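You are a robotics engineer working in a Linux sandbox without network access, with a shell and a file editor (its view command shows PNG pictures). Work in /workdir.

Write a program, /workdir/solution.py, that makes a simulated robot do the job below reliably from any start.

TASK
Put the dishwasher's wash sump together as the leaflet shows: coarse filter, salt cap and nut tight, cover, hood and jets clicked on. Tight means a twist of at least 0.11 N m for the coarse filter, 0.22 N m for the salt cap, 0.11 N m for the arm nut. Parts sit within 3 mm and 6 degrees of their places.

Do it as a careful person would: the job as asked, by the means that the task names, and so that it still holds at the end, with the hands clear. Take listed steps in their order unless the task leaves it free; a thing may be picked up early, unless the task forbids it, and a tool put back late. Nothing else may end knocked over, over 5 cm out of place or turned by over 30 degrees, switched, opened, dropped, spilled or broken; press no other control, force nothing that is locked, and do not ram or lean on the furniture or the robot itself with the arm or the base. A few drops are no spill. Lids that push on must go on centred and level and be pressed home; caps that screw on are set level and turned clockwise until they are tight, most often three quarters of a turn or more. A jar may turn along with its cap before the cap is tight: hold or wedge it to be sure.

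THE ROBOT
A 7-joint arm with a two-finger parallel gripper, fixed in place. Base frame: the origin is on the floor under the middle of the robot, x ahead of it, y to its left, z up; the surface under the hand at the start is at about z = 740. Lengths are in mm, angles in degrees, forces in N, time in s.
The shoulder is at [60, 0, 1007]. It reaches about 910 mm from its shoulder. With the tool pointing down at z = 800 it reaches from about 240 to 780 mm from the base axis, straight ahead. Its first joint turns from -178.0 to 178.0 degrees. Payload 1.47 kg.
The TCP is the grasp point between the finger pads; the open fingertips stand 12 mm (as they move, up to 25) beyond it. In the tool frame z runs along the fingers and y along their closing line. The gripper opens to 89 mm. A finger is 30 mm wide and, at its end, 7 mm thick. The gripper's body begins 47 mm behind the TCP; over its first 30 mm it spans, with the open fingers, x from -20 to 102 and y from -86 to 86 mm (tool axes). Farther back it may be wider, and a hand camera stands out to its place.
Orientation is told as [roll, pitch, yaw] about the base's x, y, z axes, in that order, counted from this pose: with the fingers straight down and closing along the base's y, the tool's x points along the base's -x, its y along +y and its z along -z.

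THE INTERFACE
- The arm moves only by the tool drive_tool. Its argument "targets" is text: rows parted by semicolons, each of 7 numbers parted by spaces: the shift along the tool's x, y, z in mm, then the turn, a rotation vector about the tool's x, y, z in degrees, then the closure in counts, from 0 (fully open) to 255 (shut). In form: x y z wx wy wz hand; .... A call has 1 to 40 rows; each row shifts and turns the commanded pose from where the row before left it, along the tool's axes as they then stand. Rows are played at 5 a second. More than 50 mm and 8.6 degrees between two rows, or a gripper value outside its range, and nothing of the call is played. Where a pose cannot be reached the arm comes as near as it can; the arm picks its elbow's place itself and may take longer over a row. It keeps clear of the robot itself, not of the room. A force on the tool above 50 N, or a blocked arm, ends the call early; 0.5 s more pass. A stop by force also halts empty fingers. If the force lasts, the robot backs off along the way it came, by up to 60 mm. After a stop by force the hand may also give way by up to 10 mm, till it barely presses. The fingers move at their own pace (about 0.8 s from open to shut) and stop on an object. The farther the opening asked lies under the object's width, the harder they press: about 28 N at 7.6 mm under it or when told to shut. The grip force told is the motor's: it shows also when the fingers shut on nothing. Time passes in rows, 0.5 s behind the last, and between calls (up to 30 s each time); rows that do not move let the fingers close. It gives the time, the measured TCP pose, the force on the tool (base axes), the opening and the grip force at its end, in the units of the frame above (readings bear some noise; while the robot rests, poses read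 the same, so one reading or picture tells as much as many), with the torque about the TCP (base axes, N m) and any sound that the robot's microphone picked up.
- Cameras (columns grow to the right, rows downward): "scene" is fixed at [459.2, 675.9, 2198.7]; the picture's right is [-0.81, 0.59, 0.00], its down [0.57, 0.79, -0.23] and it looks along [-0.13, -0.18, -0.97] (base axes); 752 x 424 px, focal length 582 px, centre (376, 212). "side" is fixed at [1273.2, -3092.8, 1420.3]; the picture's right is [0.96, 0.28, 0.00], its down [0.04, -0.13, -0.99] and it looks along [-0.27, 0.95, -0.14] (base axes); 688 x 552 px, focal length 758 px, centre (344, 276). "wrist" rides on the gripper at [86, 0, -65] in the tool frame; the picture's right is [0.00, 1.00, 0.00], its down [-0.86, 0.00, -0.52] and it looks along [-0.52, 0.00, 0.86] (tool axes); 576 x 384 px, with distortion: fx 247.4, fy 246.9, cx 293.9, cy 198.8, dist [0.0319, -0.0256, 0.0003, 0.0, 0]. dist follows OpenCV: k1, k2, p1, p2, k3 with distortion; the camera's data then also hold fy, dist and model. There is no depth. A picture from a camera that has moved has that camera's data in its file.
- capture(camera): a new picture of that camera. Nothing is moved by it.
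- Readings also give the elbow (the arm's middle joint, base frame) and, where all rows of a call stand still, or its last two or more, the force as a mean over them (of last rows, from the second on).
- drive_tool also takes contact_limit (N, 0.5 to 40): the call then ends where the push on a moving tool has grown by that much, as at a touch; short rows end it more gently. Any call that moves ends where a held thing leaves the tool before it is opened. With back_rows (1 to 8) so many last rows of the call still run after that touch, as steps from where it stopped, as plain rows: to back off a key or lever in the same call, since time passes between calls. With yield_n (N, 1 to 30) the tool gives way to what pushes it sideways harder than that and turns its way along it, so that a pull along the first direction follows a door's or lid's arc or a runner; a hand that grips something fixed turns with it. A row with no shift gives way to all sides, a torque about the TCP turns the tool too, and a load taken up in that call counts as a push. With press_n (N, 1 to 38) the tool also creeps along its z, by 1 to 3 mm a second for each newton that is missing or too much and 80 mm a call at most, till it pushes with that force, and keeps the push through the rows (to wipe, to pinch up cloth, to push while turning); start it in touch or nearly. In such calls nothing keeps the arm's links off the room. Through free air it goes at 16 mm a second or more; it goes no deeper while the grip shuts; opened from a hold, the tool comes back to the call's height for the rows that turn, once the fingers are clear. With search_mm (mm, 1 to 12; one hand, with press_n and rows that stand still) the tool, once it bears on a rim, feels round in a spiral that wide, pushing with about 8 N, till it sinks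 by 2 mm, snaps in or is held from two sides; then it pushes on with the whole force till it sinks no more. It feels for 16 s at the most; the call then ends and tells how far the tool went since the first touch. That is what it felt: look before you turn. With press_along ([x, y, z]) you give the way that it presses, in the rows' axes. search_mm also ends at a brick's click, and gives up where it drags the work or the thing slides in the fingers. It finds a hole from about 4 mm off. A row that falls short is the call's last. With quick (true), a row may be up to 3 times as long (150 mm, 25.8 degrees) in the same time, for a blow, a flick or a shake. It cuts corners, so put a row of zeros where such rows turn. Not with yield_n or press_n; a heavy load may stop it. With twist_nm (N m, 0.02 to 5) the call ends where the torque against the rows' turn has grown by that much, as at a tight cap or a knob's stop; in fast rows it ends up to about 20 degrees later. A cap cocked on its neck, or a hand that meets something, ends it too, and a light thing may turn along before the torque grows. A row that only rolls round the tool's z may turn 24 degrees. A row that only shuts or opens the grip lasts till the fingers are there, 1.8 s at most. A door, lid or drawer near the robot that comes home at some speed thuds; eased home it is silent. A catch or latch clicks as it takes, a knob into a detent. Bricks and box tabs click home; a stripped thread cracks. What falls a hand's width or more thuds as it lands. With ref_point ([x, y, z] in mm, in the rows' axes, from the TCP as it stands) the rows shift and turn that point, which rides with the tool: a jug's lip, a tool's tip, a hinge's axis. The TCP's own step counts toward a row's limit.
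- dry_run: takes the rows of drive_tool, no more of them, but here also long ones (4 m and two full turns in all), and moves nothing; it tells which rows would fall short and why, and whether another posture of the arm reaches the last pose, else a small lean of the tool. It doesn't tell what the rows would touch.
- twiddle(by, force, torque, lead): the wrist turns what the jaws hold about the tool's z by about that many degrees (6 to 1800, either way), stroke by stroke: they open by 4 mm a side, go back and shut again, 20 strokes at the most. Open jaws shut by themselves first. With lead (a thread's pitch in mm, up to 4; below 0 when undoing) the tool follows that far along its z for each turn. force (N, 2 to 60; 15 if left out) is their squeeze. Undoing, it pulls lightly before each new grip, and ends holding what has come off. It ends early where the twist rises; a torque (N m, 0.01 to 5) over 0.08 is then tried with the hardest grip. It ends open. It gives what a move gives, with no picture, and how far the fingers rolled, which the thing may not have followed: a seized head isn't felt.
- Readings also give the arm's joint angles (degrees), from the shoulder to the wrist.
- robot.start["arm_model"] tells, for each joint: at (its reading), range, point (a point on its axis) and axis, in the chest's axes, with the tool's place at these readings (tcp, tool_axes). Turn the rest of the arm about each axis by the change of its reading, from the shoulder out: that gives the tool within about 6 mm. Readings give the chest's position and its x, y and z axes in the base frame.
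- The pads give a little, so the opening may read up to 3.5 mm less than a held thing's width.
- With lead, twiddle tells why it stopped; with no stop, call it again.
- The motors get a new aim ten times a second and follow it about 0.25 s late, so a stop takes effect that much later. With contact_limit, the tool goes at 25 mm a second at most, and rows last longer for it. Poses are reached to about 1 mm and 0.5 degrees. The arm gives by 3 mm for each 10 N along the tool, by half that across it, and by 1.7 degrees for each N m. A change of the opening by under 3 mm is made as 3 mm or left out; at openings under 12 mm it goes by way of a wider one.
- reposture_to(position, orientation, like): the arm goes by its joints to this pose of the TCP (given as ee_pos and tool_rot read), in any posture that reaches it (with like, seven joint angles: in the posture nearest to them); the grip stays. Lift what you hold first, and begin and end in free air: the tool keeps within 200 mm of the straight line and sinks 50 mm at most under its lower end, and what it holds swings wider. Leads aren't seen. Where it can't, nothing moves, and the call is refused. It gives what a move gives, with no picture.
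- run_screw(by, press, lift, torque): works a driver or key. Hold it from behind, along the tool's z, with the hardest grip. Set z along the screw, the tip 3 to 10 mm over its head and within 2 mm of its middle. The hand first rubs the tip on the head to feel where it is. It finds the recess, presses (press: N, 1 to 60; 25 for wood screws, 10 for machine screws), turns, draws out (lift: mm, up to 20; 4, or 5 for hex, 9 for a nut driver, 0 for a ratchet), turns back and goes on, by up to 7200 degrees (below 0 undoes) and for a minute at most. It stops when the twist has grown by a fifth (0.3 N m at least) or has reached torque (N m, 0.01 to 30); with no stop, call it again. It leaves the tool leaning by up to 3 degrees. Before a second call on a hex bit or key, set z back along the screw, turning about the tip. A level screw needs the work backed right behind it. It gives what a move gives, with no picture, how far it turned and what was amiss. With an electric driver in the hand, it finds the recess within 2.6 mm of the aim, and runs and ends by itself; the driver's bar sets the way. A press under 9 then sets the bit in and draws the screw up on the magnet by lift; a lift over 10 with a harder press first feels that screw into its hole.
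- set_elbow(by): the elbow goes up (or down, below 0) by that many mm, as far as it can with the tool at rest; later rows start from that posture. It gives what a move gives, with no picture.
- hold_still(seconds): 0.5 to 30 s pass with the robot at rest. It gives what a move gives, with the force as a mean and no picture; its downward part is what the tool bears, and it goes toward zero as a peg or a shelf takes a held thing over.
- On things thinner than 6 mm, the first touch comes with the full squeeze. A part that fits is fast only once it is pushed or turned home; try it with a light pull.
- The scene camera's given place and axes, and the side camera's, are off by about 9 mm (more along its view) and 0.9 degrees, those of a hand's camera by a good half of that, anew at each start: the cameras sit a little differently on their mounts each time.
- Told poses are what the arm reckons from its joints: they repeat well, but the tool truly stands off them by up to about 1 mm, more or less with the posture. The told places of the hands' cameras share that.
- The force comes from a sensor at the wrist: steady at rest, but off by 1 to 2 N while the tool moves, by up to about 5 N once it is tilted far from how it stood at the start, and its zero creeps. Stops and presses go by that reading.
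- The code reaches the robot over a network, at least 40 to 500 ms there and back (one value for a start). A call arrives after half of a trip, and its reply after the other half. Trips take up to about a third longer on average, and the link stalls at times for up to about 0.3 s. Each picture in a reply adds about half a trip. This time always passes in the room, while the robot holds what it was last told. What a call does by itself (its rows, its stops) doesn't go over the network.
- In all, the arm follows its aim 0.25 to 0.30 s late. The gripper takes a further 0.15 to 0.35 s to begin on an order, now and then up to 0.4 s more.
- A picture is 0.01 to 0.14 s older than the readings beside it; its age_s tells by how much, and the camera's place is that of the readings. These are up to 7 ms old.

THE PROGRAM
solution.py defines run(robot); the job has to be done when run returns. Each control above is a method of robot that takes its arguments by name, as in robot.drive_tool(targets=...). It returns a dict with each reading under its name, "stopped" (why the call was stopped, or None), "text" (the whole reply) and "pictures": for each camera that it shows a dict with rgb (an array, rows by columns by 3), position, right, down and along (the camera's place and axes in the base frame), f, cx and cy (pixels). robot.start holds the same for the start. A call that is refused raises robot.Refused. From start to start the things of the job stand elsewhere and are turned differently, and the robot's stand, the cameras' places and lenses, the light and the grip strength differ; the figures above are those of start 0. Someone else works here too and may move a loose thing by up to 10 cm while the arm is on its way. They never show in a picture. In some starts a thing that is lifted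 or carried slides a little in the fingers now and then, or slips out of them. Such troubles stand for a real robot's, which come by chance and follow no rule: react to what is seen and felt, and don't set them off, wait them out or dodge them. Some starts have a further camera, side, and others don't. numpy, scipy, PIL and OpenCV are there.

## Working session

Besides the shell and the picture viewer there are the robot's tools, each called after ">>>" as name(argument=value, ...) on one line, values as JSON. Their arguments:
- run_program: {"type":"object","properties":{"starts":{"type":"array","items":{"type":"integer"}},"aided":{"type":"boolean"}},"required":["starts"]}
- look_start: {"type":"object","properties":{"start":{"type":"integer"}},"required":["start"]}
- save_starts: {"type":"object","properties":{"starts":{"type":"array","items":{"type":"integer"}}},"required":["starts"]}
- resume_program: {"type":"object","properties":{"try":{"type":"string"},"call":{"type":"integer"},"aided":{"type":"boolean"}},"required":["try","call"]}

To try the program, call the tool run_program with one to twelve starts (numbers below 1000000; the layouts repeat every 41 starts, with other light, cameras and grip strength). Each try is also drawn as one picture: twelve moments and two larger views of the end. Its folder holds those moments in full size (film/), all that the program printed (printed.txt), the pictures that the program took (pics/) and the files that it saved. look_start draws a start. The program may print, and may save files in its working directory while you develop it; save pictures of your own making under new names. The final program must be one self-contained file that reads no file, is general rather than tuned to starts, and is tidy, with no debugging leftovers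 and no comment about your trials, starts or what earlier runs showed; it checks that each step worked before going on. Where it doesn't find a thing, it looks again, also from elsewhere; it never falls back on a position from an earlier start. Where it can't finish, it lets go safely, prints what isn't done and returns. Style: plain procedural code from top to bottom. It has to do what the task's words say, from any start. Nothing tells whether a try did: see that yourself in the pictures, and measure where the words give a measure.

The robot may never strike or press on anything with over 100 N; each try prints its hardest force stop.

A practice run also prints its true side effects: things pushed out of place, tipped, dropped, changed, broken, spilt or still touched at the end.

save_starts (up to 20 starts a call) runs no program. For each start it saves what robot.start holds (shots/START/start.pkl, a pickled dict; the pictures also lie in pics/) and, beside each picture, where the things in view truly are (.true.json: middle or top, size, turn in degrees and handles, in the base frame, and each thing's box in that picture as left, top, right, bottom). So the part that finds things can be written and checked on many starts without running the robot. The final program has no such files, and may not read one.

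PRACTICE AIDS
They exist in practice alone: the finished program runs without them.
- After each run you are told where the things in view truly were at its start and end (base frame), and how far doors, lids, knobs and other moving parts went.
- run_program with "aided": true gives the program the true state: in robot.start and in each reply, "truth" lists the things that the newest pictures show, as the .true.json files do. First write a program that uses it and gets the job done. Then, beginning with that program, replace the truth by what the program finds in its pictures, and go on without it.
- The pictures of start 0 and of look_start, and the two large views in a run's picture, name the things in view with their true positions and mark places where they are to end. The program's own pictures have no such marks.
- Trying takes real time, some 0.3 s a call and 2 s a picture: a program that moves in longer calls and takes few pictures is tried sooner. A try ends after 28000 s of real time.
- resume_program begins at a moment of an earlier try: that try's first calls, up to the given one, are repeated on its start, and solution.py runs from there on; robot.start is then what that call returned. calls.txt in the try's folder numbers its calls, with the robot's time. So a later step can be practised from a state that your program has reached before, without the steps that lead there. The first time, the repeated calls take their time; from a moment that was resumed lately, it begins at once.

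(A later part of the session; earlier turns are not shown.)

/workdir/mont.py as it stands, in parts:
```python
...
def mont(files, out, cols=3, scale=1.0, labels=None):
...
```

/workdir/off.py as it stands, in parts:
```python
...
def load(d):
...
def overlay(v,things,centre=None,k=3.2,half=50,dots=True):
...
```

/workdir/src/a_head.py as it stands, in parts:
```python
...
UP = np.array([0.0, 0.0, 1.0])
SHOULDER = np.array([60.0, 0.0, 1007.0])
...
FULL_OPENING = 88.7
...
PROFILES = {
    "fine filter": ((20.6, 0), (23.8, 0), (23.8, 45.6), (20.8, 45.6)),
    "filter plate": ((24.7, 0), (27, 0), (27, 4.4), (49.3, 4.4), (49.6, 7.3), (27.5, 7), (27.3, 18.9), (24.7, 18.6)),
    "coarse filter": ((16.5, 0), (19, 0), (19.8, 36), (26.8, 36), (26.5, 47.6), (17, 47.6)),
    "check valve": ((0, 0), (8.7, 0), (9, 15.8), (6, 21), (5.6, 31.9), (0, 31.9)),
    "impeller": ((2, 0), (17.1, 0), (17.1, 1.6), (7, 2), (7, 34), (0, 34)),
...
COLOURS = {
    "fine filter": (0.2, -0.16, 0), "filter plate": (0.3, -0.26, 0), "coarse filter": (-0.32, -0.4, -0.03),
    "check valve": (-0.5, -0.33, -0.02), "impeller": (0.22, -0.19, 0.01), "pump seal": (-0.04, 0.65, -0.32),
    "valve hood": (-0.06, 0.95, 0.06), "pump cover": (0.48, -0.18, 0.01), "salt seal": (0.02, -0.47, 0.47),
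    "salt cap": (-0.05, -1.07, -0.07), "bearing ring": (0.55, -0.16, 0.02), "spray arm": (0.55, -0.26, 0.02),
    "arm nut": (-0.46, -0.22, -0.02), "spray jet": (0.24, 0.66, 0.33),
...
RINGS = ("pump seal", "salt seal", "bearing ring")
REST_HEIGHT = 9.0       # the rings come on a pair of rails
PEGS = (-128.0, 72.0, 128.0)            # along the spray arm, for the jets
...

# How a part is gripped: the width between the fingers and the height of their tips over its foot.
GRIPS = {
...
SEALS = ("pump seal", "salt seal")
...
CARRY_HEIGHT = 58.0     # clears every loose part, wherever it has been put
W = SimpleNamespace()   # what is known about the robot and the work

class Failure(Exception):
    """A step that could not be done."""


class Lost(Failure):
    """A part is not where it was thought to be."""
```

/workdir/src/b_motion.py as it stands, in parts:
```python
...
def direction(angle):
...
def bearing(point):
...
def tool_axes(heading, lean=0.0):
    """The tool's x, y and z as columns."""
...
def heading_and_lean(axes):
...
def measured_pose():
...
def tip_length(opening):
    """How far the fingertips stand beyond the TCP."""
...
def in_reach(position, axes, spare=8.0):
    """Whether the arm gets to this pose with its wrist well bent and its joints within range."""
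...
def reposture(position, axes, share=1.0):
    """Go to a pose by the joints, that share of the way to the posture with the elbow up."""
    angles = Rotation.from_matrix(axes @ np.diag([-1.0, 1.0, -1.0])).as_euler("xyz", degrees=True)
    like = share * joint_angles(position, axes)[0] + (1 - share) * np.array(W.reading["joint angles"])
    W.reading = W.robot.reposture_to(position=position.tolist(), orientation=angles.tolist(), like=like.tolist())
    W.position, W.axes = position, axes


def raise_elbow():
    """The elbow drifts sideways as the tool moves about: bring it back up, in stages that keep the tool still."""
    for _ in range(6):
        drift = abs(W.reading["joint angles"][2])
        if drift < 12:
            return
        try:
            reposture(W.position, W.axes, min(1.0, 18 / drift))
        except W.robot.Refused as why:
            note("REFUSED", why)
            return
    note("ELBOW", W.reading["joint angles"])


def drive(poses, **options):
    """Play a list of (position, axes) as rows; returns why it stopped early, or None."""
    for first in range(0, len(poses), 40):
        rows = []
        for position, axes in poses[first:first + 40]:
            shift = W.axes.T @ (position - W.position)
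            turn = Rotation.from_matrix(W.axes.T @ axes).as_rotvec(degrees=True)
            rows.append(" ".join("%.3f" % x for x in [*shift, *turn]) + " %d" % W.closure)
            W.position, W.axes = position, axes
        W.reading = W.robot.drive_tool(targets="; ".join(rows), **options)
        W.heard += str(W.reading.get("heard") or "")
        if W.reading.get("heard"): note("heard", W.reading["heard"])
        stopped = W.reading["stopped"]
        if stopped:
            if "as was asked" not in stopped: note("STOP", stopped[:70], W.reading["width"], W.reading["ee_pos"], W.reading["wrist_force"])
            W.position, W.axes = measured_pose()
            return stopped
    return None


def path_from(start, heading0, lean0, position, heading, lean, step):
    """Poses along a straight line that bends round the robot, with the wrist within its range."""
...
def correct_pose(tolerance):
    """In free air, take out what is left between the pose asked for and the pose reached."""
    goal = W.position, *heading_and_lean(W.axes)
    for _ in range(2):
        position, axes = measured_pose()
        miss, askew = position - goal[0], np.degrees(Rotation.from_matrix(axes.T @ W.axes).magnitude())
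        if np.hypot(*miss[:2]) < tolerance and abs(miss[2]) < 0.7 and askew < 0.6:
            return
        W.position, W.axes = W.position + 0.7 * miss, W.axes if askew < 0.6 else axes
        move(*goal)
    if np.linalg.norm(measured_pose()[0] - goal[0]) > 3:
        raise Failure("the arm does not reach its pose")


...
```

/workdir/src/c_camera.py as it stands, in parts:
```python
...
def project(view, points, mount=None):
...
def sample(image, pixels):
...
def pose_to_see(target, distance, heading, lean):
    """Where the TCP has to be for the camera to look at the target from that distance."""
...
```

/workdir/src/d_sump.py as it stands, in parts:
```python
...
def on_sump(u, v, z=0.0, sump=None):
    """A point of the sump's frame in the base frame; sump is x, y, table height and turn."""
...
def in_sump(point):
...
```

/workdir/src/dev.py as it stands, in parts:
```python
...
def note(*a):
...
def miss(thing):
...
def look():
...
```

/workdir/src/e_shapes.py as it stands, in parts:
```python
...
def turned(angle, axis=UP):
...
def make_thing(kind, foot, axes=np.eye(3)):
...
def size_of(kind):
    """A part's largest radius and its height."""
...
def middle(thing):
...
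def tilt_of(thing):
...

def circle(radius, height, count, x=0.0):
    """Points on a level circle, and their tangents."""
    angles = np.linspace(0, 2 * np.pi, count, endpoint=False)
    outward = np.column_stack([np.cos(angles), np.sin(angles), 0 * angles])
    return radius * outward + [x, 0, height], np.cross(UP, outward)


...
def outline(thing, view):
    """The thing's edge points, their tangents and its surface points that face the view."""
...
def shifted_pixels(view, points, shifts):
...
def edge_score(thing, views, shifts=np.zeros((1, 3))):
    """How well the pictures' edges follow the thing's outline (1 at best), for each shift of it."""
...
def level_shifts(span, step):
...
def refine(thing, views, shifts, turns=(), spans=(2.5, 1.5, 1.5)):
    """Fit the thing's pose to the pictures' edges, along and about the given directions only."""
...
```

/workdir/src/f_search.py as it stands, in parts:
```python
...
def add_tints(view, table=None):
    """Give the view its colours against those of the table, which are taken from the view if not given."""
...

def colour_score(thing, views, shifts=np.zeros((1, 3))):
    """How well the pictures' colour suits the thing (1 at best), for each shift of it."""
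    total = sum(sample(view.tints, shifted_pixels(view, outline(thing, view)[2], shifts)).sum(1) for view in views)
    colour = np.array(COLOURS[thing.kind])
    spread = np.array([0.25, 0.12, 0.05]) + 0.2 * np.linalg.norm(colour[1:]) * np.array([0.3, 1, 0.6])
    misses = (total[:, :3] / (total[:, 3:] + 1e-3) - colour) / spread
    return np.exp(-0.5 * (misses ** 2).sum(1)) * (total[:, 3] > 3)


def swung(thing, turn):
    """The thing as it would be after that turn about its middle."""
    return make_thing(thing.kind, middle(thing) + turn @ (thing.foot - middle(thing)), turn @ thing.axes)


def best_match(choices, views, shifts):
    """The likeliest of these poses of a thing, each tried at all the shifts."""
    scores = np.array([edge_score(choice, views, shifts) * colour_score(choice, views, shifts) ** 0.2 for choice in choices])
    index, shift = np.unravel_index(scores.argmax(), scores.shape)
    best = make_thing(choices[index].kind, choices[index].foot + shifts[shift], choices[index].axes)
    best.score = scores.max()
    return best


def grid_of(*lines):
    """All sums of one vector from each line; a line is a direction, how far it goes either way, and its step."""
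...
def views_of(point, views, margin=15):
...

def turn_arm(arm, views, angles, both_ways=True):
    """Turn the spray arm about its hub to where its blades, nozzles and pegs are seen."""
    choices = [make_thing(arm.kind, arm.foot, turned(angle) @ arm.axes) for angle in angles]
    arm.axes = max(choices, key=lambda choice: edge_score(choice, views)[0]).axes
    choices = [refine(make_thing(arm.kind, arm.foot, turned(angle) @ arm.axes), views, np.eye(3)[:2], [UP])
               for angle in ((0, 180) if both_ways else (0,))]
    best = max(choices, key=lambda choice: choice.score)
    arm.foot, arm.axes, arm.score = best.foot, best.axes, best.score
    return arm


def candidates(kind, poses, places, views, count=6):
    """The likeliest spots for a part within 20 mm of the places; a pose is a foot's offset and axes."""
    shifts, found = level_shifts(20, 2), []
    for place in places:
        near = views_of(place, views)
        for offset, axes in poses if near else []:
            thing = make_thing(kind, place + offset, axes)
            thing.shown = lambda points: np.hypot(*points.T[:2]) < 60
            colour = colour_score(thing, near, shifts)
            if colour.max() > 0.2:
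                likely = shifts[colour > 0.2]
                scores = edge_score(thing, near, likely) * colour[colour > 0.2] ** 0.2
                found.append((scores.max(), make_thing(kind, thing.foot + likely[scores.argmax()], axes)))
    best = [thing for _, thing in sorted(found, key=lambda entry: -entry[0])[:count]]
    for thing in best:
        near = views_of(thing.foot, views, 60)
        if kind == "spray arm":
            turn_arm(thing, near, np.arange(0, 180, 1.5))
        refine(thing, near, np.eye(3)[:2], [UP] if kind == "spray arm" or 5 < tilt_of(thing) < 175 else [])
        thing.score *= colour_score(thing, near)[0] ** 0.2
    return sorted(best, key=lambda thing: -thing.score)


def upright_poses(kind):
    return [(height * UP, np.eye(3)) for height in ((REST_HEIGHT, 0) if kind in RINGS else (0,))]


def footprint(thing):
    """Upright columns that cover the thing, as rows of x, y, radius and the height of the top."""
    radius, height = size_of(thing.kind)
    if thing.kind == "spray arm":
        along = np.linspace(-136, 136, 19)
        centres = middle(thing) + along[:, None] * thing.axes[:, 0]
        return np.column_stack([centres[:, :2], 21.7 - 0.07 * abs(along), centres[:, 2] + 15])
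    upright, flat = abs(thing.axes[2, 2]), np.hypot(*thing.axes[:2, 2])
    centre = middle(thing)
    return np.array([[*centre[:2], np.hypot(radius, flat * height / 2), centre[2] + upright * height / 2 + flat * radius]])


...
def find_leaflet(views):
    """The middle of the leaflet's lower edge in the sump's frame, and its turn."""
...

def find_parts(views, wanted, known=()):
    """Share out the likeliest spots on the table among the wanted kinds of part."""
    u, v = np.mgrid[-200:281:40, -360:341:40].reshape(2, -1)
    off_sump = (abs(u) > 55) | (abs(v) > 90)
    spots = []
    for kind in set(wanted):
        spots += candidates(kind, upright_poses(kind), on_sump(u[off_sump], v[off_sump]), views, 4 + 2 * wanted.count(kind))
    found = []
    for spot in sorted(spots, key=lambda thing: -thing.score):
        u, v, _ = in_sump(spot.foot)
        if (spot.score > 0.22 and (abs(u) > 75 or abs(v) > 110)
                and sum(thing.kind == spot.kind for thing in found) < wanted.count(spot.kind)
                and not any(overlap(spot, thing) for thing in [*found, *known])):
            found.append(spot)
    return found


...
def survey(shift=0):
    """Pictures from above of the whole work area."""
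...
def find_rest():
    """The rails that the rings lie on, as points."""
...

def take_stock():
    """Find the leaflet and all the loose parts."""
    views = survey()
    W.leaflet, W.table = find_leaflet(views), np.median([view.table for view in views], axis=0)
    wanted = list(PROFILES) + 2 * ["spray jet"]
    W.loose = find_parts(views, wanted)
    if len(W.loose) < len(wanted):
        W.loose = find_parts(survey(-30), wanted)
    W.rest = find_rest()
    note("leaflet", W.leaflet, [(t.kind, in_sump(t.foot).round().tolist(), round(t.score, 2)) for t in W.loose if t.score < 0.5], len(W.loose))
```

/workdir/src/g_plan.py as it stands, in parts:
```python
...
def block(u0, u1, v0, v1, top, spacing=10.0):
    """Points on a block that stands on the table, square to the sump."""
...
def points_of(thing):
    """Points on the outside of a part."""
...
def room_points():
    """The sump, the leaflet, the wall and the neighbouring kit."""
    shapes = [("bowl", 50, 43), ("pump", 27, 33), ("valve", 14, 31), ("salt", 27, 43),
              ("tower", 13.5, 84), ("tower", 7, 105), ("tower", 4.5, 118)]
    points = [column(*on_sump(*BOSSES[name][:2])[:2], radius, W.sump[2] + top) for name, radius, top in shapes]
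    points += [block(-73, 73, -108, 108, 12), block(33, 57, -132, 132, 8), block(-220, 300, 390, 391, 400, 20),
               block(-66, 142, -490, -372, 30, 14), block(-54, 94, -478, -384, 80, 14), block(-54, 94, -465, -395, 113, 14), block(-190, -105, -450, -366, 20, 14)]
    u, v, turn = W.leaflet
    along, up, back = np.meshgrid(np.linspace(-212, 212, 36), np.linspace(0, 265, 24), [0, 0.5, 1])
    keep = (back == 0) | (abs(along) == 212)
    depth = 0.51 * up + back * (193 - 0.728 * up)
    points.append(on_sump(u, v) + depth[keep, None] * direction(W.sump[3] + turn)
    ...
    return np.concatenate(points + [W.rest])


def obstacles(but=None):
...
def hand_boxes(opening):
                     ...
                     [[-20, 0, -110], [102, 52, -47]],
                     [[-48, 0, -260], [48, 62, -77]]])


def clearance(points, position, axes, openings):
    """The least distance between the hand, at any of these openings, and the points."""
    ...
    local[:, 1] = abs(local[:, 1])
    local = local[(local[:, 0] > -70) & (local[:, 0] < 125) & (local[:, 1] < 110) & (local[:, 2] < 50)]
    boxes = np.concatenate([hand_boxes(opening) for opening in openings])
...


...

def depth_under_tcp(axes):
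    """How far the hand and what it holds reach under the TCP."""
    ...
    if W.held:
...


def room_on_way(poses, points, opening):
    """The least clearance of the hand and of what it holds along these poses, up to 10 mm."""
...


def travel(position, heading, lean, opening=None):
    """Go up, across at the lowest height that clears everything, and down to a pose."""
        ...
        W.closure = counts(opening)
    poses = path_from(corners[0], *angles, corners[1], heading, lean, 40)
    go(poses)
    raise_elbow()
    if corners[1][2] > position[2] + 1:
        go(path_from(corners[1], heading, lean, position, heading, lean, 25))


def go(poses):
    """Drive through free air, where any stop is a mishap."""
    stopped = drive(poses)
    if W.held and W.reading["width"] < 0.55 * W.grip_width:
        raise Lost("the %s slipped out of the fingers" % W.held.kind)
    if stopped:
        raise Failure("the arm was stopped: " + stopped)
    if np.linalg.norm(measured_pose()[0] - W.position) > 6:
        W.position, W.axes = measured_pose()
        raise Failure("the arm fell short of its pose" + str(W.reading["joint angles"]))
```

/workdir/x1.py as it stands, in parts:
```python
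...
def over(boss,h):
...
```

View /workdir/v/a.png

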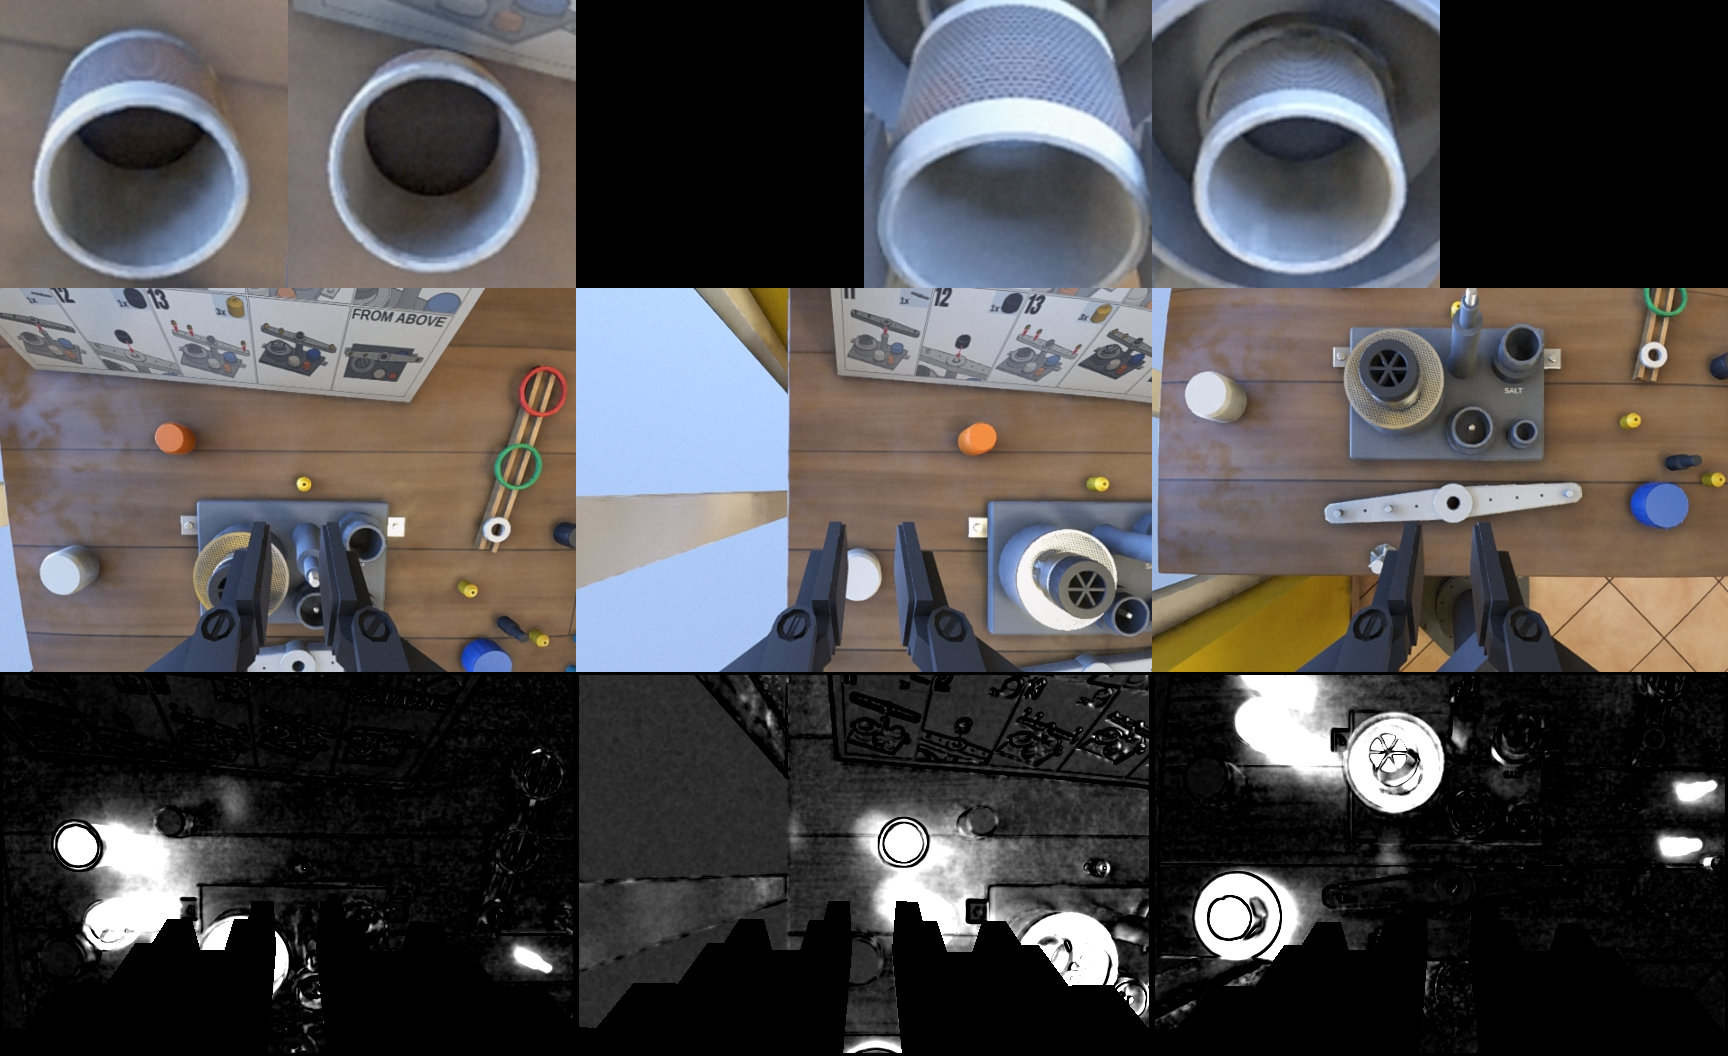

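```bash
cd /workdir; python - <<'E'
import glob,re,numpy as np,collections
R=collections.defaultdict(list);S=collections.defaultdict(list);T=[]
for f in sorted(glob.glob('runs/026_*/notes.txt')):
    for l in open(f):
        m=re.search(r'SITS (.*?) rise (\S+) score (\S+)',l)
        if m and 'seal' not in m[1]: R[m[1]].append('%g/%d'%(float(m[2]),100*float(m[3])))
        m=re.search(r'sight (.*?) (-?0\.\d+)',l)
        if m: S[m[1]].append(float(m[2]))
        m=re.search(r'tight after (\d+)',l)
        if m: T.append(int(m[1]))
for k,v in R.items(): print(k,' '.join(v),'| sight',sorted(S[k])[:3])
print(sorted(T))
E
grep -a -h "sump \[\|leaflet" runs/026_*/notes.txt | cut -c1-200 | sed 's/sump \[[^]]*\]//'; grep -a -h "arm yaw" runs/026_*/notes.txt | awk '{printf "%s/%s/%s ", $4,$5,$NF}'
```

```text
fine filter -0.5/77 -1/80 -0.5/79 -1/85 0/74 -0.5/87 -0.5/72 -1/77 0/74 0/73 1/79 1.5/74 | sight [0.68, 0.69, 0.71]
filter plate 1/64 1/71 0.5/69 1/72 1.5/68 1/73 0.5/64 0.5/69 0.5/67 0.5/62 1/61 | sight [0.62, 0.62, 0.64]
coarse filter 0.5/64 0.5/68 0.5/74 0.5/73 0.5/73 0/73 0.5/56 0.5/70 0.5/63 0.5/64 0/70 0.5/64 | sight [0.63, 0.65, 0.66]
check valve -1/30 0/28 -1/43 0/42 -3/36 -2.5/41 -1/41 0.5/27 0/28 -1.5/35 -0.5/38 -1.5/39 | sight [0.1, 0.3, 0.54]
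impeller -0.5/74 -1/80 -1.5/83 -0.5/77 0.5/77 -0.5/71 -1.5/71 1/69 -1/84 0/82 0.5/80 | sight [0.33, 0.4, 0.43]
valve hood 0/75 0/76 -0.5/78 0.5/78 1/72 -0.5/78 -0.5/73 -0.5/75 -0.5/73 0/76 -0.5/77 -0.5/75 | sight [0.7, 0.71, 0.71]
pump cover 0/70 -0.5/80 1/83 0/76 -1/81 -1/69 0/80 -1/73 0/77 0/78 0/76 | sight [0.69, 0.7, 0.72]
salt cap 0.5/71 0/68 -0.5/70 1/69 1.5/70 0/73 0/69 0.5/69 0/71 0/69 0/79 1/74 | sight [0.72, 0.73, 0.75]
bearing ring -0.5/46 0/45 -2/45 -0.5/46 -2/55 -2/48 0/40 0/42 -1.5/42 -0.5/42 -1/45 -1/42 | sight [0.81, 0.82, 0.83]
spray arm 0/44 0/43 0/41 -3/38 -0.5/47 -0.5/41 0/43 -3/36 -0.5/37 0/39 0/34 0/36 | sight [0.48, 0.51, 0.53]
arm nut 0.5/68 0.5/66 0.5/71 0/70 -1/66 -1/70 0/63 -0.5/70 0/69 -0.5/72 0/69 -1/73 | sight [0.57, 0.58, 0.59]
spray jet -3/22 -1/52 -1/57 -0.5/73 -0.5/47 -1/53 -1.5/22 18/5 -0.5/60 -0.5/64 -1/12 -2/54 0/41 0.5/33 -1/67 -3/28 -0.5/55 8/6 -1/50 -1/53 -1/61 -2/18 -1/56 -0.5/21 -0.5/56 -1.5/32 -2/14 0/63 -1.5/49 0/57 -0.5/71 -2/26 0/63 | sight [0.06, 0.63, 0.64]
[351, 352, 352, 352, 353, 353, 353, 353, 354, 354, 355, 355, 725, 725, 726, 726, 726, 727, 729, 729, 730, 731, 731, 816, 2150, 2151, 2152, 2152, 2153, 2153, 2153, 2153, 2155, 2155, 2156, 2164]
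[62]  mount [-0.22 -0.44  0.06 -1.12 -3.22 -3.49] agreement 0.7128472222222222
[83] leaflet (185.0, 26.0, -1.0) [('impeller', [107.0, 18.0, 0.0], 0.44)] 16
[64]  mount [-0.12  0.2  -0.18 -6.84  0.83 -3.95] agreement 0.7458333333333333
[86] leaflet (185.0, -4.0, 0.0) [('impeller', [87.0, 207.0, 0.0], 0.48)] 16
[73]  mount [-0.37 -0.38  0.03  3.76  0.94 -7.56] agreement 0.7298611111111111
[95] leaflet (200.0, -43.0, 2.0) [('impeller', [-136.0, 311.0, 0.0], 0.42)] 16
[63]  mount [-0.35 -0.17  0.41 -1.04  1.06  4.  ] agreement 0.7239583333333334
[82] leaflet (207.5, 83.0, -5.0) [('impeller', [-193.0, 73.0, 0.0], 0.48)] 16
[63]  mount [ 0.17 -0.06 -0.63 -0.34 -2.59 -8.93] agreement 0.48819444444444443
[86] leaflet (205.0, 11.0, -1.0) [('check valve', [8.0, -162.0, 0.0], 0.48), ('impeller', [-7.0, 314.0, 0.0], 0.46)] 16
[66]  mount [ 0.23 -0.21 -0.49 -0.03  0.75 -3.62] agreement 0.7354166666666667
[99] leaflet (210.0, -34.0, -6.0) [('impeller', [-22.0, -153.0, 0.0], 0.5)] 16
[66]  mount [ 0.12  0.13  0.08 -2.03 -0.9   2.29] agreement 0.7142361111111111
[88] leaflet (182.5, -4.0, -3.0) [('impeller', [-32.0, 278.0, 0.0], 0.38)] 16
[86]  mount [ 0.24 -0.41 -0.1   0.25  3.23  6.99] agreement 0.7381944444444445
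[122] leaflet (177.5, 41.0, -2.0) [('impeller', [-41.0, 176.0, 0.0], 0.47)] 16
[60]  mount [ 0.07 -0.28  0.    1.21 -1.14  2.16] agreement 0.6805555555555556
[82] leaflet (217.5, -13.0, 4.0) [('impeller', [11.0, 183.0, 0.0], 0.5), ('check valve', [127.0, -116.0, 0.0], 0.48), ('spray jet', [-171.0, 180.0, 0.0], 0.45)] 16
[63]  mount [ 0.37 -0.26 -0.29 -3.39 -0.37 -0.69] agreement 0.715625
[89] leaflet (152.5, -7.0, -1.0) [('impeller', [38.0, 302.0, 0.0], 0.35)] 16
[77]  mount [ 0.47 -0.08  0.32  1.22  1.12 -2.81] agreement 0.7385416666666667
[109] leaflet (217.5, -13.0, 7.0) [('impeller', [145.0, 125.0, 0.0], 0.43)] 16
[62]  mount [ 0.67 -0.11 -0.11 -1.6   3.61  5.82] agreement 0.5326388888888889
[80] leaflet (210.0, 14.0, -7.0) [('check valve', [-29.0, -186.0, 0.0], 0.5), ('impeller', [85.0, 227.0, 0.0], 0.31)] 16
89.7/0.35/y90 89.9/0.25/y91 90.3/0.32/y90 88.5/0.29/y90 88.7/0.34/y89 90.8/0.26/y90 89.9/0.31/y91 88.6/0.36/y88 89.7/0.33/y90 88.0/0.35/y89 88.0/0.36/y88 89.5/0.34/y90 88.7/0.26/y89 87.0/0.4/y87 90.3/0.39/y91 91.3/0.26/y91 90.6/0.25/y90 88.9/0.25/y91 87.1/0.32/y87 89.6/0.25/y90 90.0/0.27/y89 89.2/0.27/y90 91.4/0.31/y91 90.1/0.28/y91 88.5/0.31/y89 91.1/0.4/y91 90.5/0.31/y91 91.4/0.26/y92 90.6/0.29/y91 90.0/0.28/y91 89.3/0.29/y90 90.0/0.23/y-90 91.8/0.25/y-89 91.1/0.32/y-89 
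```

```bash
cd /workdir; cat > x2.py <<'E'
from off import *
ims=[];lab=[]
for s in (9,2,7,10,1,4):
    V=load('runs/026_start%d'%s)
    for v in V:
        if v.tag in ('impeller sight',):
            W.mount=v.state['mount']
            t=[t for t in v.state['loose'] if t.kind=='impeller'][0]
            t=make_thing('impeller',t.foot); sh=level_shifts(6,0.5); t.foot=t.foot+sh[edge_score(t,[v],sh).argmax()]; refine(t,[v],np.eye(3)[:2])
            ims+=[overlay(v,[t],half=36,k=4,dots=False),overlay(v,[t],half=36,k=4)]; lab+=[str(s),'%.2f'%t.score]
mont(ims,'v/a.png',6,1.0,lab)
E
python x2.py
```

```text
(no output)
```

View /workdir/v/a.png

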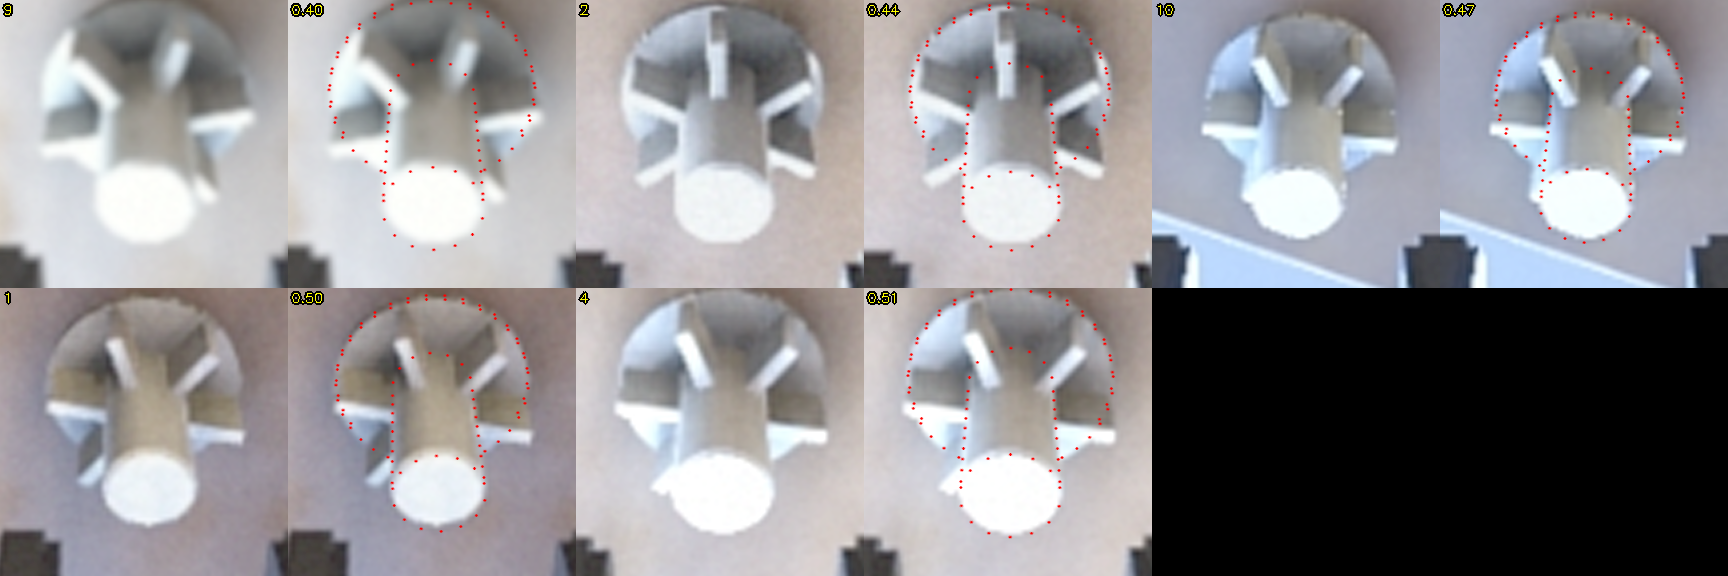

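```bash
cd /workdir; cp -r src old/src2; cd src; python - <<'E'
def sub(f,a,b,n=1):
    s=open(f).read(); assert a in s,(f,a); open(f,'w').write(s.replace(a,b,n))
def cut(f,a,b,new):
    s=open(f).read(); i=s.index(a); j=s.index(b,i) if b else len(s); open(f,'w').write(s[:i]+new+s[j:])
cut('a_head.py','# How a part is gripped','SEALS =','''# How a part is gripped: the width between the fingers, the height of their tips over its foot,
# and the height of the point that they hold when it has tipped over.
GRIPS = {
    "fine filter": (47.3, 30, 23), "filter plate": (55, 10, 14), "coarse filter": (53.5, 38.5, 42),
    "check valve": (11.6, 22, 27), "impeller": (13.6, 24, 28), "pump seal": (4, -2, 2), "valve hood": (32.3, 10, 14),
    "pump cover": (51.8, 8, 12), "salt seal": (4, -2, 2), "salt cap": (52, 5, 10), "bearing ring": (29, -2, 2),
    "spray arm": (43.2, 4, 10), "arm nut": (27.6, 6, 9), "spray jet": (15.9, 4, 7),
}
LEAN_RANGE = (-35.0, 62.0)      # beyond it the camera or the wrist would meet the table
''')
sub('a_head.py','REST_HEIGHT =','REVERSIBLE = RINGS + ("fine filter",)    # the same either way up\nREST_HEIGHT =')
cut('a_head.py','class Failure',None,'''class Mishap(Exception):
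    """Something went wrong that a fresh look and another try may put right."""

''')
for f in 'bdghi':
    import glob
    n=glob.glob(f+'_*.py')[0]; s=open(n).read(); open(n,'w').write(s.replace('Failure(','Mishap(').replace('Lost(','Mishap('))
cut('b_motion.py','def raise_elbow','def drive','''def raise_elbow():
    """The elbow drifts sideways as the tool moves about: bring it back up, in stages that keep the tool still."""
    before = np.inf
    while 12 < abs(W.reading["joint angles"][2]) < before - 5:
        before = abs(W.reading["joint angles"][2])
        try:
            reposture(W.position, W.axes, min(1.0, 18 / before))
        except W.robot.Refused:
            note("REFUSED")
            return
    if abs(W.reading["joint angles"][2]) > 35: note("ELBOW", W.reading["joint angles"])


''')
sub('b_motion.py','def drive(','''def check_hold():
    if W.held and W.reading["width"] < 0.55 * W.grip_width:
        kind, W.held = W.held.kind, None
        raise Mishap("the %s slipped out of the fingers" % kind)


def drive(''')
sub('b_motion.py','''            W.position, W.axes = measured_pose()
            return stopped
    return None''','''            W.position, W.axes = measured_pose()
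        check_hold()
        if stopped:
            return stopped
    return None''')
sub('b_motion.py','''    W.position, W.axes = position, axes


def raise''','''    W.position, W.axes = position, axes
    check_hold()


def raise''')
sub('e_shapes.py','''def circle(''','''def azimuth(vector):
    return np.degrees(np.arctan2(vector[1], vector[0]))


def swung(thing, turn):
    """The thing as it would be after that turn about its middle."""
    return make_thing(thing.kind, middle(thing) + turn @ (thing.foot - middle(thing)), turn @ thing.axes)


def flipped(thing):
    return swung(thing, turned(180, thing.axes[:, 0]))


def circle(''')
cut('f_search.py','def swung(','def best_match','')
cut('f_search.py','def colour_score','def best_match','''def likeness(kind, tints, slack=1.0):
    """How well these colours suit a kind of part, from 0 to 1."""
    colour = np.array(COLOURS[kind])
    spread = slack * (np.array([0.25, 0.12, 0.05]) + 0.2 * np.linalg.norm(colour[1:]) * np.array([0.3, 1, 0.6]))
    return np.exp(-0.5 * (((tints - colour) / spread) ** 2).sum(-1))


def colour_score(thing, views, shifts=np.zeros((1, 3))):
    """How well the pictures' colour suits the thing (1 at best), for each shift of it."""
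    total = sum(sample(view.tints, shifted_pixels(view, outline(thing, view)[2], shifts)).sum(1) for view in views)
    return likeness(thing.kind, total[:, :3] / (total[:, 3:] + 1e-3)) * (total[:, 3] > 3)


''')
cut('f_search.py','def turn_arm','def candidates','''def hole_contrast(arm, views, along):
    """How much darker than its surroundings the spray arm's blade is at that distance from the hub."""
    middle_points = np.concatenate([circle(r, 16, 8, along)[0] for r in (0.8, 2)])
    points = arm.foot + np.concatenate([middle_points, circle(6.5, 16, 16, along)[0]]) @ arm.axes.T
    values = [sample(view.tints, project(view, points)) for view in views]
    found = [np.median(value[16:, 0]) - value[:16, 0].min() for value in values if value[:, 3].min() > 0.9]
    return np.mean(found) if found else np.nan


def turn_arm(arm, views, angles):
    """Turn the spray arm about its hub to where its blades are seen, with its middle peg opposite a nozzle."""
    choices = [make_thing(arm.kind, arm.foot, turned(angle) @ arm.axes) for angle in angles]
    arm.axes = max(choices, key=lambda choice: edge_score(choice, views)[0]).axes
    refine(arm, views, np.eye(3)[:2], [UP])
    if hole_contrast(arm, views, PEGS[1]) > hole_contrast(arm, views, -PEGS[1]):
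        arm.axes = arm.axes @ turned(180)
    return refine(arm, views, np.eye(3)[:2], [UP])


''')
cut('f_search.py','def upright_poses','def footprint','')
cut('f_search.py','def candidates','    best = [thing','''def candidates(kind, heights, places, views, count):
    """The likeliest spots for a part that stands upright within 20 mm of the places, at one of these heights."""
    shifts, found = level_shifts(20, 2), []
    for place in places:
        near = views_of(place, views)
        for height in heights if near else []:
            thing = make_thing(kind, place + height * UP)
            thing.shown = lambda points: np.hypot(*points.T[:2]) < 60
            colour = colour_score(thing, near, shifts)
            if colour.max() > 0.2:
                likely = shifts[colour > 0.2]
                scores = edge_score(thing, near, likely) * colour[colour > 0.2] ** 0.2
                found.append((scores.max(), make_thing(kind, thing.foot + likely[scores.argmax()])))
''')
sub('f_search.py','''        refine(thing, near, np.eye(3)[:2], [UP] if kind == "spray arm" or 5 < tilt_of(thing) < 175 else [])
''','''        else:
            refine(thing, near, np.eye(3)[:2])
''')
sub('f_search.py','''        spots += candidates(kind, upright_poses(kind), on_sump(u[off_sump], v[off_sump]), views, 4 + 2 * wanted.count(kind))''','''        heights = (REST_HEIGHT, 0) if kind in RINGS else (0,)
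        spots += candidates(kind, heights, on_sump(u[off_sump], v[off_sump]), views, 4 + 2 * wanted.count(kind))''')
sub('f_search.py','def find_parts(views, wanted, known=()):','def find_parts(views, wanted):')
sub('f_search.py','for thing in [*found, *known]','for thing in found')
cut('f_search.py','def take_stock',None,'''def take_stock():
    """Find the leaflet and the loose parts, as they stand at the start."""
    W.first_views = survey()
    W.leaflet = find_leaflet(W.first_views)
    W.table = np.median([view.table for view in W.first_views], axis=0)
    W.loose = find_parts(W.first_views, list(PROFILES) + 2 * ["spray jet"])
    W.rest = find_rest()
    note("leaflet", W.leaflet, [(t.kind, in_sump(t.foot).round().tolist(), round(t.score, 2)) for t in W.loose if t.score < 0.5], len(W.loose))
''')
sub('g_plan.py','block(-73, 73, -108, 108, 12)','block(-75.5, 75.5, -110.5, 110.5, 12, 7)')
sub('g_plan.py','''    if thing.kind == "spray arm":
        points +=''','''    if thing.kind == "impeller":
        points.append(circle(radius, 11, 16)[0])
    if thing.kind == "spray arm":
        points +=''')
sub('g_plan.py','''[[-48, 0, -260], [48, 62, -77]]])''','''[[-48, 0, -260], [48, 62, -77]],
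                     [[-70, 0, -320], [70, 70, -200]]])''')
sub('g_plan.py','(local[:, 0] > -70)','(local[:, 0] > -90)')
cut('g_plan.py','def depth_under_tcp','def room_on_way','''def hand_depth(axes, opening):
    """How far the hand reaches under the TCP."""
    tip = tip_length(opening)
    return -(np.array([[-15.5, 0, tip], [15.5, 0, tip], [102, 0, -47], [-20, 0, tip - 55], [-48, 0, -77]]) @ axes[2]).min()


def part_depth(held, axes):
    """How far a held part reaches under the TCP."""
    return -(points_of(held) @ axes[2]).min()


def depth_under_tcp(axes):
    return max(hand_depth(axes, W.reading["width"]), part_depth(W.held, axes) if W.held else 0)


''')
cut('g_plan.py','''    poses = path_from(corners[0], *angles, corners[1], heading, lean, 40)''',None,'''    poses = path_from(corners[0], *angles, corners[1], heading, lean, 40)
    leg = int(np.ceil(len(poses) / (1 + abs(bearing(start) - bearing(position)) // 35)))
    for first in range(0, len(poses), leg):
        go(poses[first:first + leg])
        raise_elbow()
    if corners[1][2] > position[2] + 1:
        go(path_from(corners[1], heading, lean, position, heading, lean, 25))


def go(poses):
    """Drive through free air, where any stop is a mishap."""
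    for _ in range(3):
        stopped = drive(poses)
        if stopped:
            raise Mishap("the arm was stopped: " + stopped)
        if np.linalg.norm(measured_pose()[0] - W.position) < 6:
            return
        note("SHORT", (measured_pose()[0] - W.position).round(1), W.reading["joint angles"], W.reading["text"][:150])
        goal = W.position, *heading_and_lean(W.axes)
        W.position, W.axes = measured_pose()
        poses = path_from(W.position, *heading_and_lean(W.axes), *goal, 15)
    raise Mishap("the arm fell short of its pose")


def pose_margin(points, position, axes, openings):
    """The room round the hand on its way down to a pose; below zero where it cannot get there."""
    if not all(in_reach(position + rise * UP, axes) for rise in (0, 70)):
        return -99.0
    return min(clearance(points, position + rise * UP, axes, openings) for rise in (0, 30, 60))


def withdraw():
    """Rise over the work and take up a well-bent posture."""
    heading = bearing(W.sump)
    position = SHOULDER + 400 * direction(heading) + 20 * UP
    try:
        travel(position, heading, 0)
    finally:
        if W.position[2] > W.sump[2] + 180:
            reposture(position, tool_axes(heading))
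''')
open('g_zhunt.py','w').write('''
# ---------------------------------------------------------------- finding a part that was moved or dropped

def evidence(kind, view, before):
    """For each pixel, how likely it shows the part: it has its colour, is new, and belongs to no other part."""
    tints = view.tints[..., :3]
    found = (0.03 + likeness(kind, tints, 1.5)).astype(np.float32)
    if before is not None:
        old, square = before.tints[..., :3].copy(), np.ones((3, 3), np.uint8)
        change = np.maximum(tints - cv2.dilate(old, square), cv2.erode(old, square) - tints).max(2)
        found *= np.where(before.clear > 0, np.clip(change / 0.12, 0.03, 1), 0.5)
    known = np.zeros_like(found)
    for thing in W.loose + W.fitted:
        if thing.kind not in SEALS:
            cv2.fillConvexPoly(known, cv2.convexHull(np.round(project(view, points_of(thing))).astype(np.int32)), 1)
    found *= view.clear * (1 - 0.8 * cv2.dilate(known, np.ones((5, 5), np.uint8)))
    return cv2.GaussianBlur(np.dstack([found, view.clear]), (0, 0), (0.6 if kind in SEALS else 0.35) * size_of(kind)[0])


def likely_places(kind, views, earlier, count):
    """Where the part's middle may be, by all the views together."""
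    radius, height = size_of(kind)
    span = np.hypot(radius, height / 2)
    places = on_sump(*np.mgrid[-212:290:4, -420:346:4, min(radius, height / 2):125:6].reshape(3, -1))
    gap = cKDTree(obstacles()).query(places, distance_upper_bound=span + 3)[0]
    places = places[((places[:, 2] < W.sump[2] + span) | (gap < span + 3)) & (gap > min(radius, height / 2) - 4)]
    padded = np.concatenate([places, places[:-len(places) % 1000]]).reshape(-1, 1000, 3)
    total = sum(sample(evidence(kind, view, before), project(view, padded)) * inside(view, padded)[..., None]
                for view, before in zip(views, earlier)).reshape(-1, 2)[:len(places)]
    scores, found = total[:, 0] / (total[:, 1] + 0.4), []
    for _ in range(count):
        found.append(places[scores.argmax()])
        note("  likely", in_sump(found[-1]).round(), round(scores.max(), 3))
        scores[np.linalg.norm(places[:, :2] - found[-1][:2], axis=1) < span + 10] = 0
    return found


def inside(view, points):
    size = np.array(view.rgb.shape[1::-1])
    return (abs(project(view, points) - size / 2) < size / 2).all(-1)


def look_round(place, count=3):
    """Close views of a place from different sides."""
    points, poses = obstacles(), []
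    points = points[np.linalg.norm(points[:, :2] - place[:2], axis=1) < 400]
    tree = cKDTree(points)
    for heading in bearing(place) + np.arange(-150, 151, 30.0):
        for lean in (-10, 5, 20, 35):
            for distance in (185, 215, 250):
                position, axes = pose_to_see(place, distance, heading, lean), tool_axes(heading, lean)
                if (position[2] - hand_depth(axes, 40) > W.sump[2] + CARRY_HEIGHT
                        and pose_margin(points, position, axes, [FULL_OPENING]) > 12):
                    sight = axes @ [0.518, 0, -0.856]
                    hidden = tree.query(place + np.arange(24, 130, 4.0)[:, None] * sight)[0].min() < 7
                    poses.append((sight, 0.002 * distance + hidden, (position, heading, lean)))
                    break
    chosen = []
    for _ in range(min(count, len(poses))):
        chosen.append(max(poses, key=lambda pose: min([np.linalg.norm(pose[0] - other[0]) for other in chosen],
                                                      default=-pose[0][2]) - pose[1]))
    views = []
    for _, _, pose in sorted(chosen, key=lambda entry: entry[2][1]):
        travel(*pose, FULL_OPENING)
        views.append(add_tints(look(), W.table))
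    return views


def softened(view, width):
    return SimpleNamespace(**{**vars(view), "edges": cv2.GaussianBlur(view.edges, (0, 0), width)})


def all_attitudes(kind):
    """Turns that point a round part's axis in all directions, about 12 degrees apart."""
    return [turned(swing) @ turned(tilt, [0, 1, 0]) for tilt in np.arange(0, 91 if kind in REVERSIBLE else 181, 11.25)
            for swing in np.linspace(0, 360, 1 + int(30 * np.sin(np.radians(tilt))), endpoint=False)]


def settle(thing, views):
    """Fit all of a thing's pose, and make it exact where it evidently stands on the table."""
    refine(thing, views, np.eye(3), np.eye(3) if thing.kind == "spray arm" else thing.axes.T[:2], (5, 4, 3, 2, 1.5))
    if thing.kind in REVERSIBLE and tilt_of(thing) > 90:
        thing = flipped(thing)
    low = points_of(thing)[:, 2].min() - W.sump[2]
    if low < 3.5:
        if abs(thing.axes[2, 2]) > np.cos(np.radians(7 if thing.kind in SEALS else 12)):
            level = np.sign(thing.axes[2, 2]) * UP
            thing = swung(thing, Rotation.align_vectors([level], [thing.axes[:, 2]])[0].as_matrix())
        thing.foot = thing.foot + (W.sump[2] - points_of(thing)[:, 2].min()) * UP
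    refine(thing, views, np.eye(3)[:2], [UP] if thing.kind == "spray arm" or 1 < tilt_of(thing) < 179 else [])
    thing.score *= colour_score(thing, views)[0] ** 0.1
    return thing


def match_any_way(kind, place, views):
    """The pose of a round part near a place, whichever way it lies."""
    soft, shifts = [softened(view, 2.2) for view in views], grid_of(*((way, 10, 2.5) for way in np.eye(3)))
    upright, rough = make_thing(kind, place - size_of(kind)[1] / 2 * UP), []
    for attitude in all_attitudes(kind):
        thing = swung(upright, attitude)
        above = points_of(thing)[:, 2].min() + shifts[:, 2] > W.sump[2] - 3.5
        if above.any():
            rough.append(best_match([thing], soft, shifts[above]))
    rough = sorted(rough, key=lambda thing: -thing.score)[:12]
    fits = [settle(thing, views) for thing in rough]
    best = max(fits, key=lambda thing: thing.score, default=None)
    if best and kind not in REVERSIBLE:
        other = settle(flipped(best), views)
        note("  flip %.2f %.2f" % (best.score, other.score))
        best = max(best, other, key=lambda thing: thing.score)
    return best


def inspect(kind, place):
    """Look at a place from close by; returns the part as it lies there, or None."""
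    views = look_round(place)
    thing = match_any_way(kind, place, views) if views else None
    if thing: note("inspect", kind, in_sump(middle(thing)).round(), "tilt %.0f score %.2f" % (tilt_of(thing), thing.score), miss(thing))
    known = [other for other in W.loose + W.fitted if other.kind not in SEALS]
    if thing and thing.score > 0.3 and all(np.linalg.norm(middle(thing) - middle(other)) > 9 for other in known):
        return thing
    return None


def hunt_arm(views):
    """The spray arm, on the table or across other things."""
    places = on_sump(*np.mgrid[-200:241:40, -340:341:40].reshape(2, -1))
    for arm in candidates("spray arm", (0, 15, 30, 45, 60), places, views, 10)[:2]:
        close = views_of(arm.foot, views, 60) + look_round(middle(arm))
        pitches = [swung(arm, turned(pitch, arm.axes[:, 1])) for pitch in np.arange(-30, 31, 2.0)]
        arm = best_match(pitches, [softened(view, 1.5) for view in close], grid_of(*((way, 8, 2) for way in np.eye(3))))
        arm = turn_arm(settle(arm, close), close, [0])
        note("inspect arm", in_sump(middle(arm)).round(), "tilt %.0f score %.2f" % (tilt_of(arm), arm.score), miss(arm))
        if arm.score > 0.28:
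            return arm
    return None


def hunt(kind, views, earlier):
    """Look closely at the places where a part seems to be; returns it, or None."""
    if kind == "spray arm":
        return hunt_arm(views)
    found = []
    for place in likely_places(kind, views, earlier, 3):
        found += filter(None, [inspect(kind, place)])
        if found and found[-1].score > 0.45:
            break
    return max(found, key=lambda thing: thing.score, default=None)


def still_there(thing, views):
    near = views_of(middle(thing), views)
    return not near or best_match([thing], near, level_shifts(2, 1)).score > (0.15 if thing.kind == "impeller" else 0.25)


def look_again(needed):
    """Check that the loose parts lie where they did, and find those that do not; the needed kind must turn up."""
    for shift in (0, -35, 30):
        views = survey(shift)
        W.loose = [thing for thing in W.loose if still_there(thing, views)]
        missing = list(PROFILES) + 2 * ["spray jet"]
        for thing in W.loose + W.fitted:
            missing.remove(thing.kind)
        note("missing", missing)
        for kind in missing:
            W.loose += filter(None, [hunt(kind, views, W.first_views if shift == 0 else [None] * len(views))])
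        if any(thing.kind == needed for thing in W.loose):
            return
    raise Mishap("the %s was not found" % needed)
''')
E
```

```text
(no output)
```

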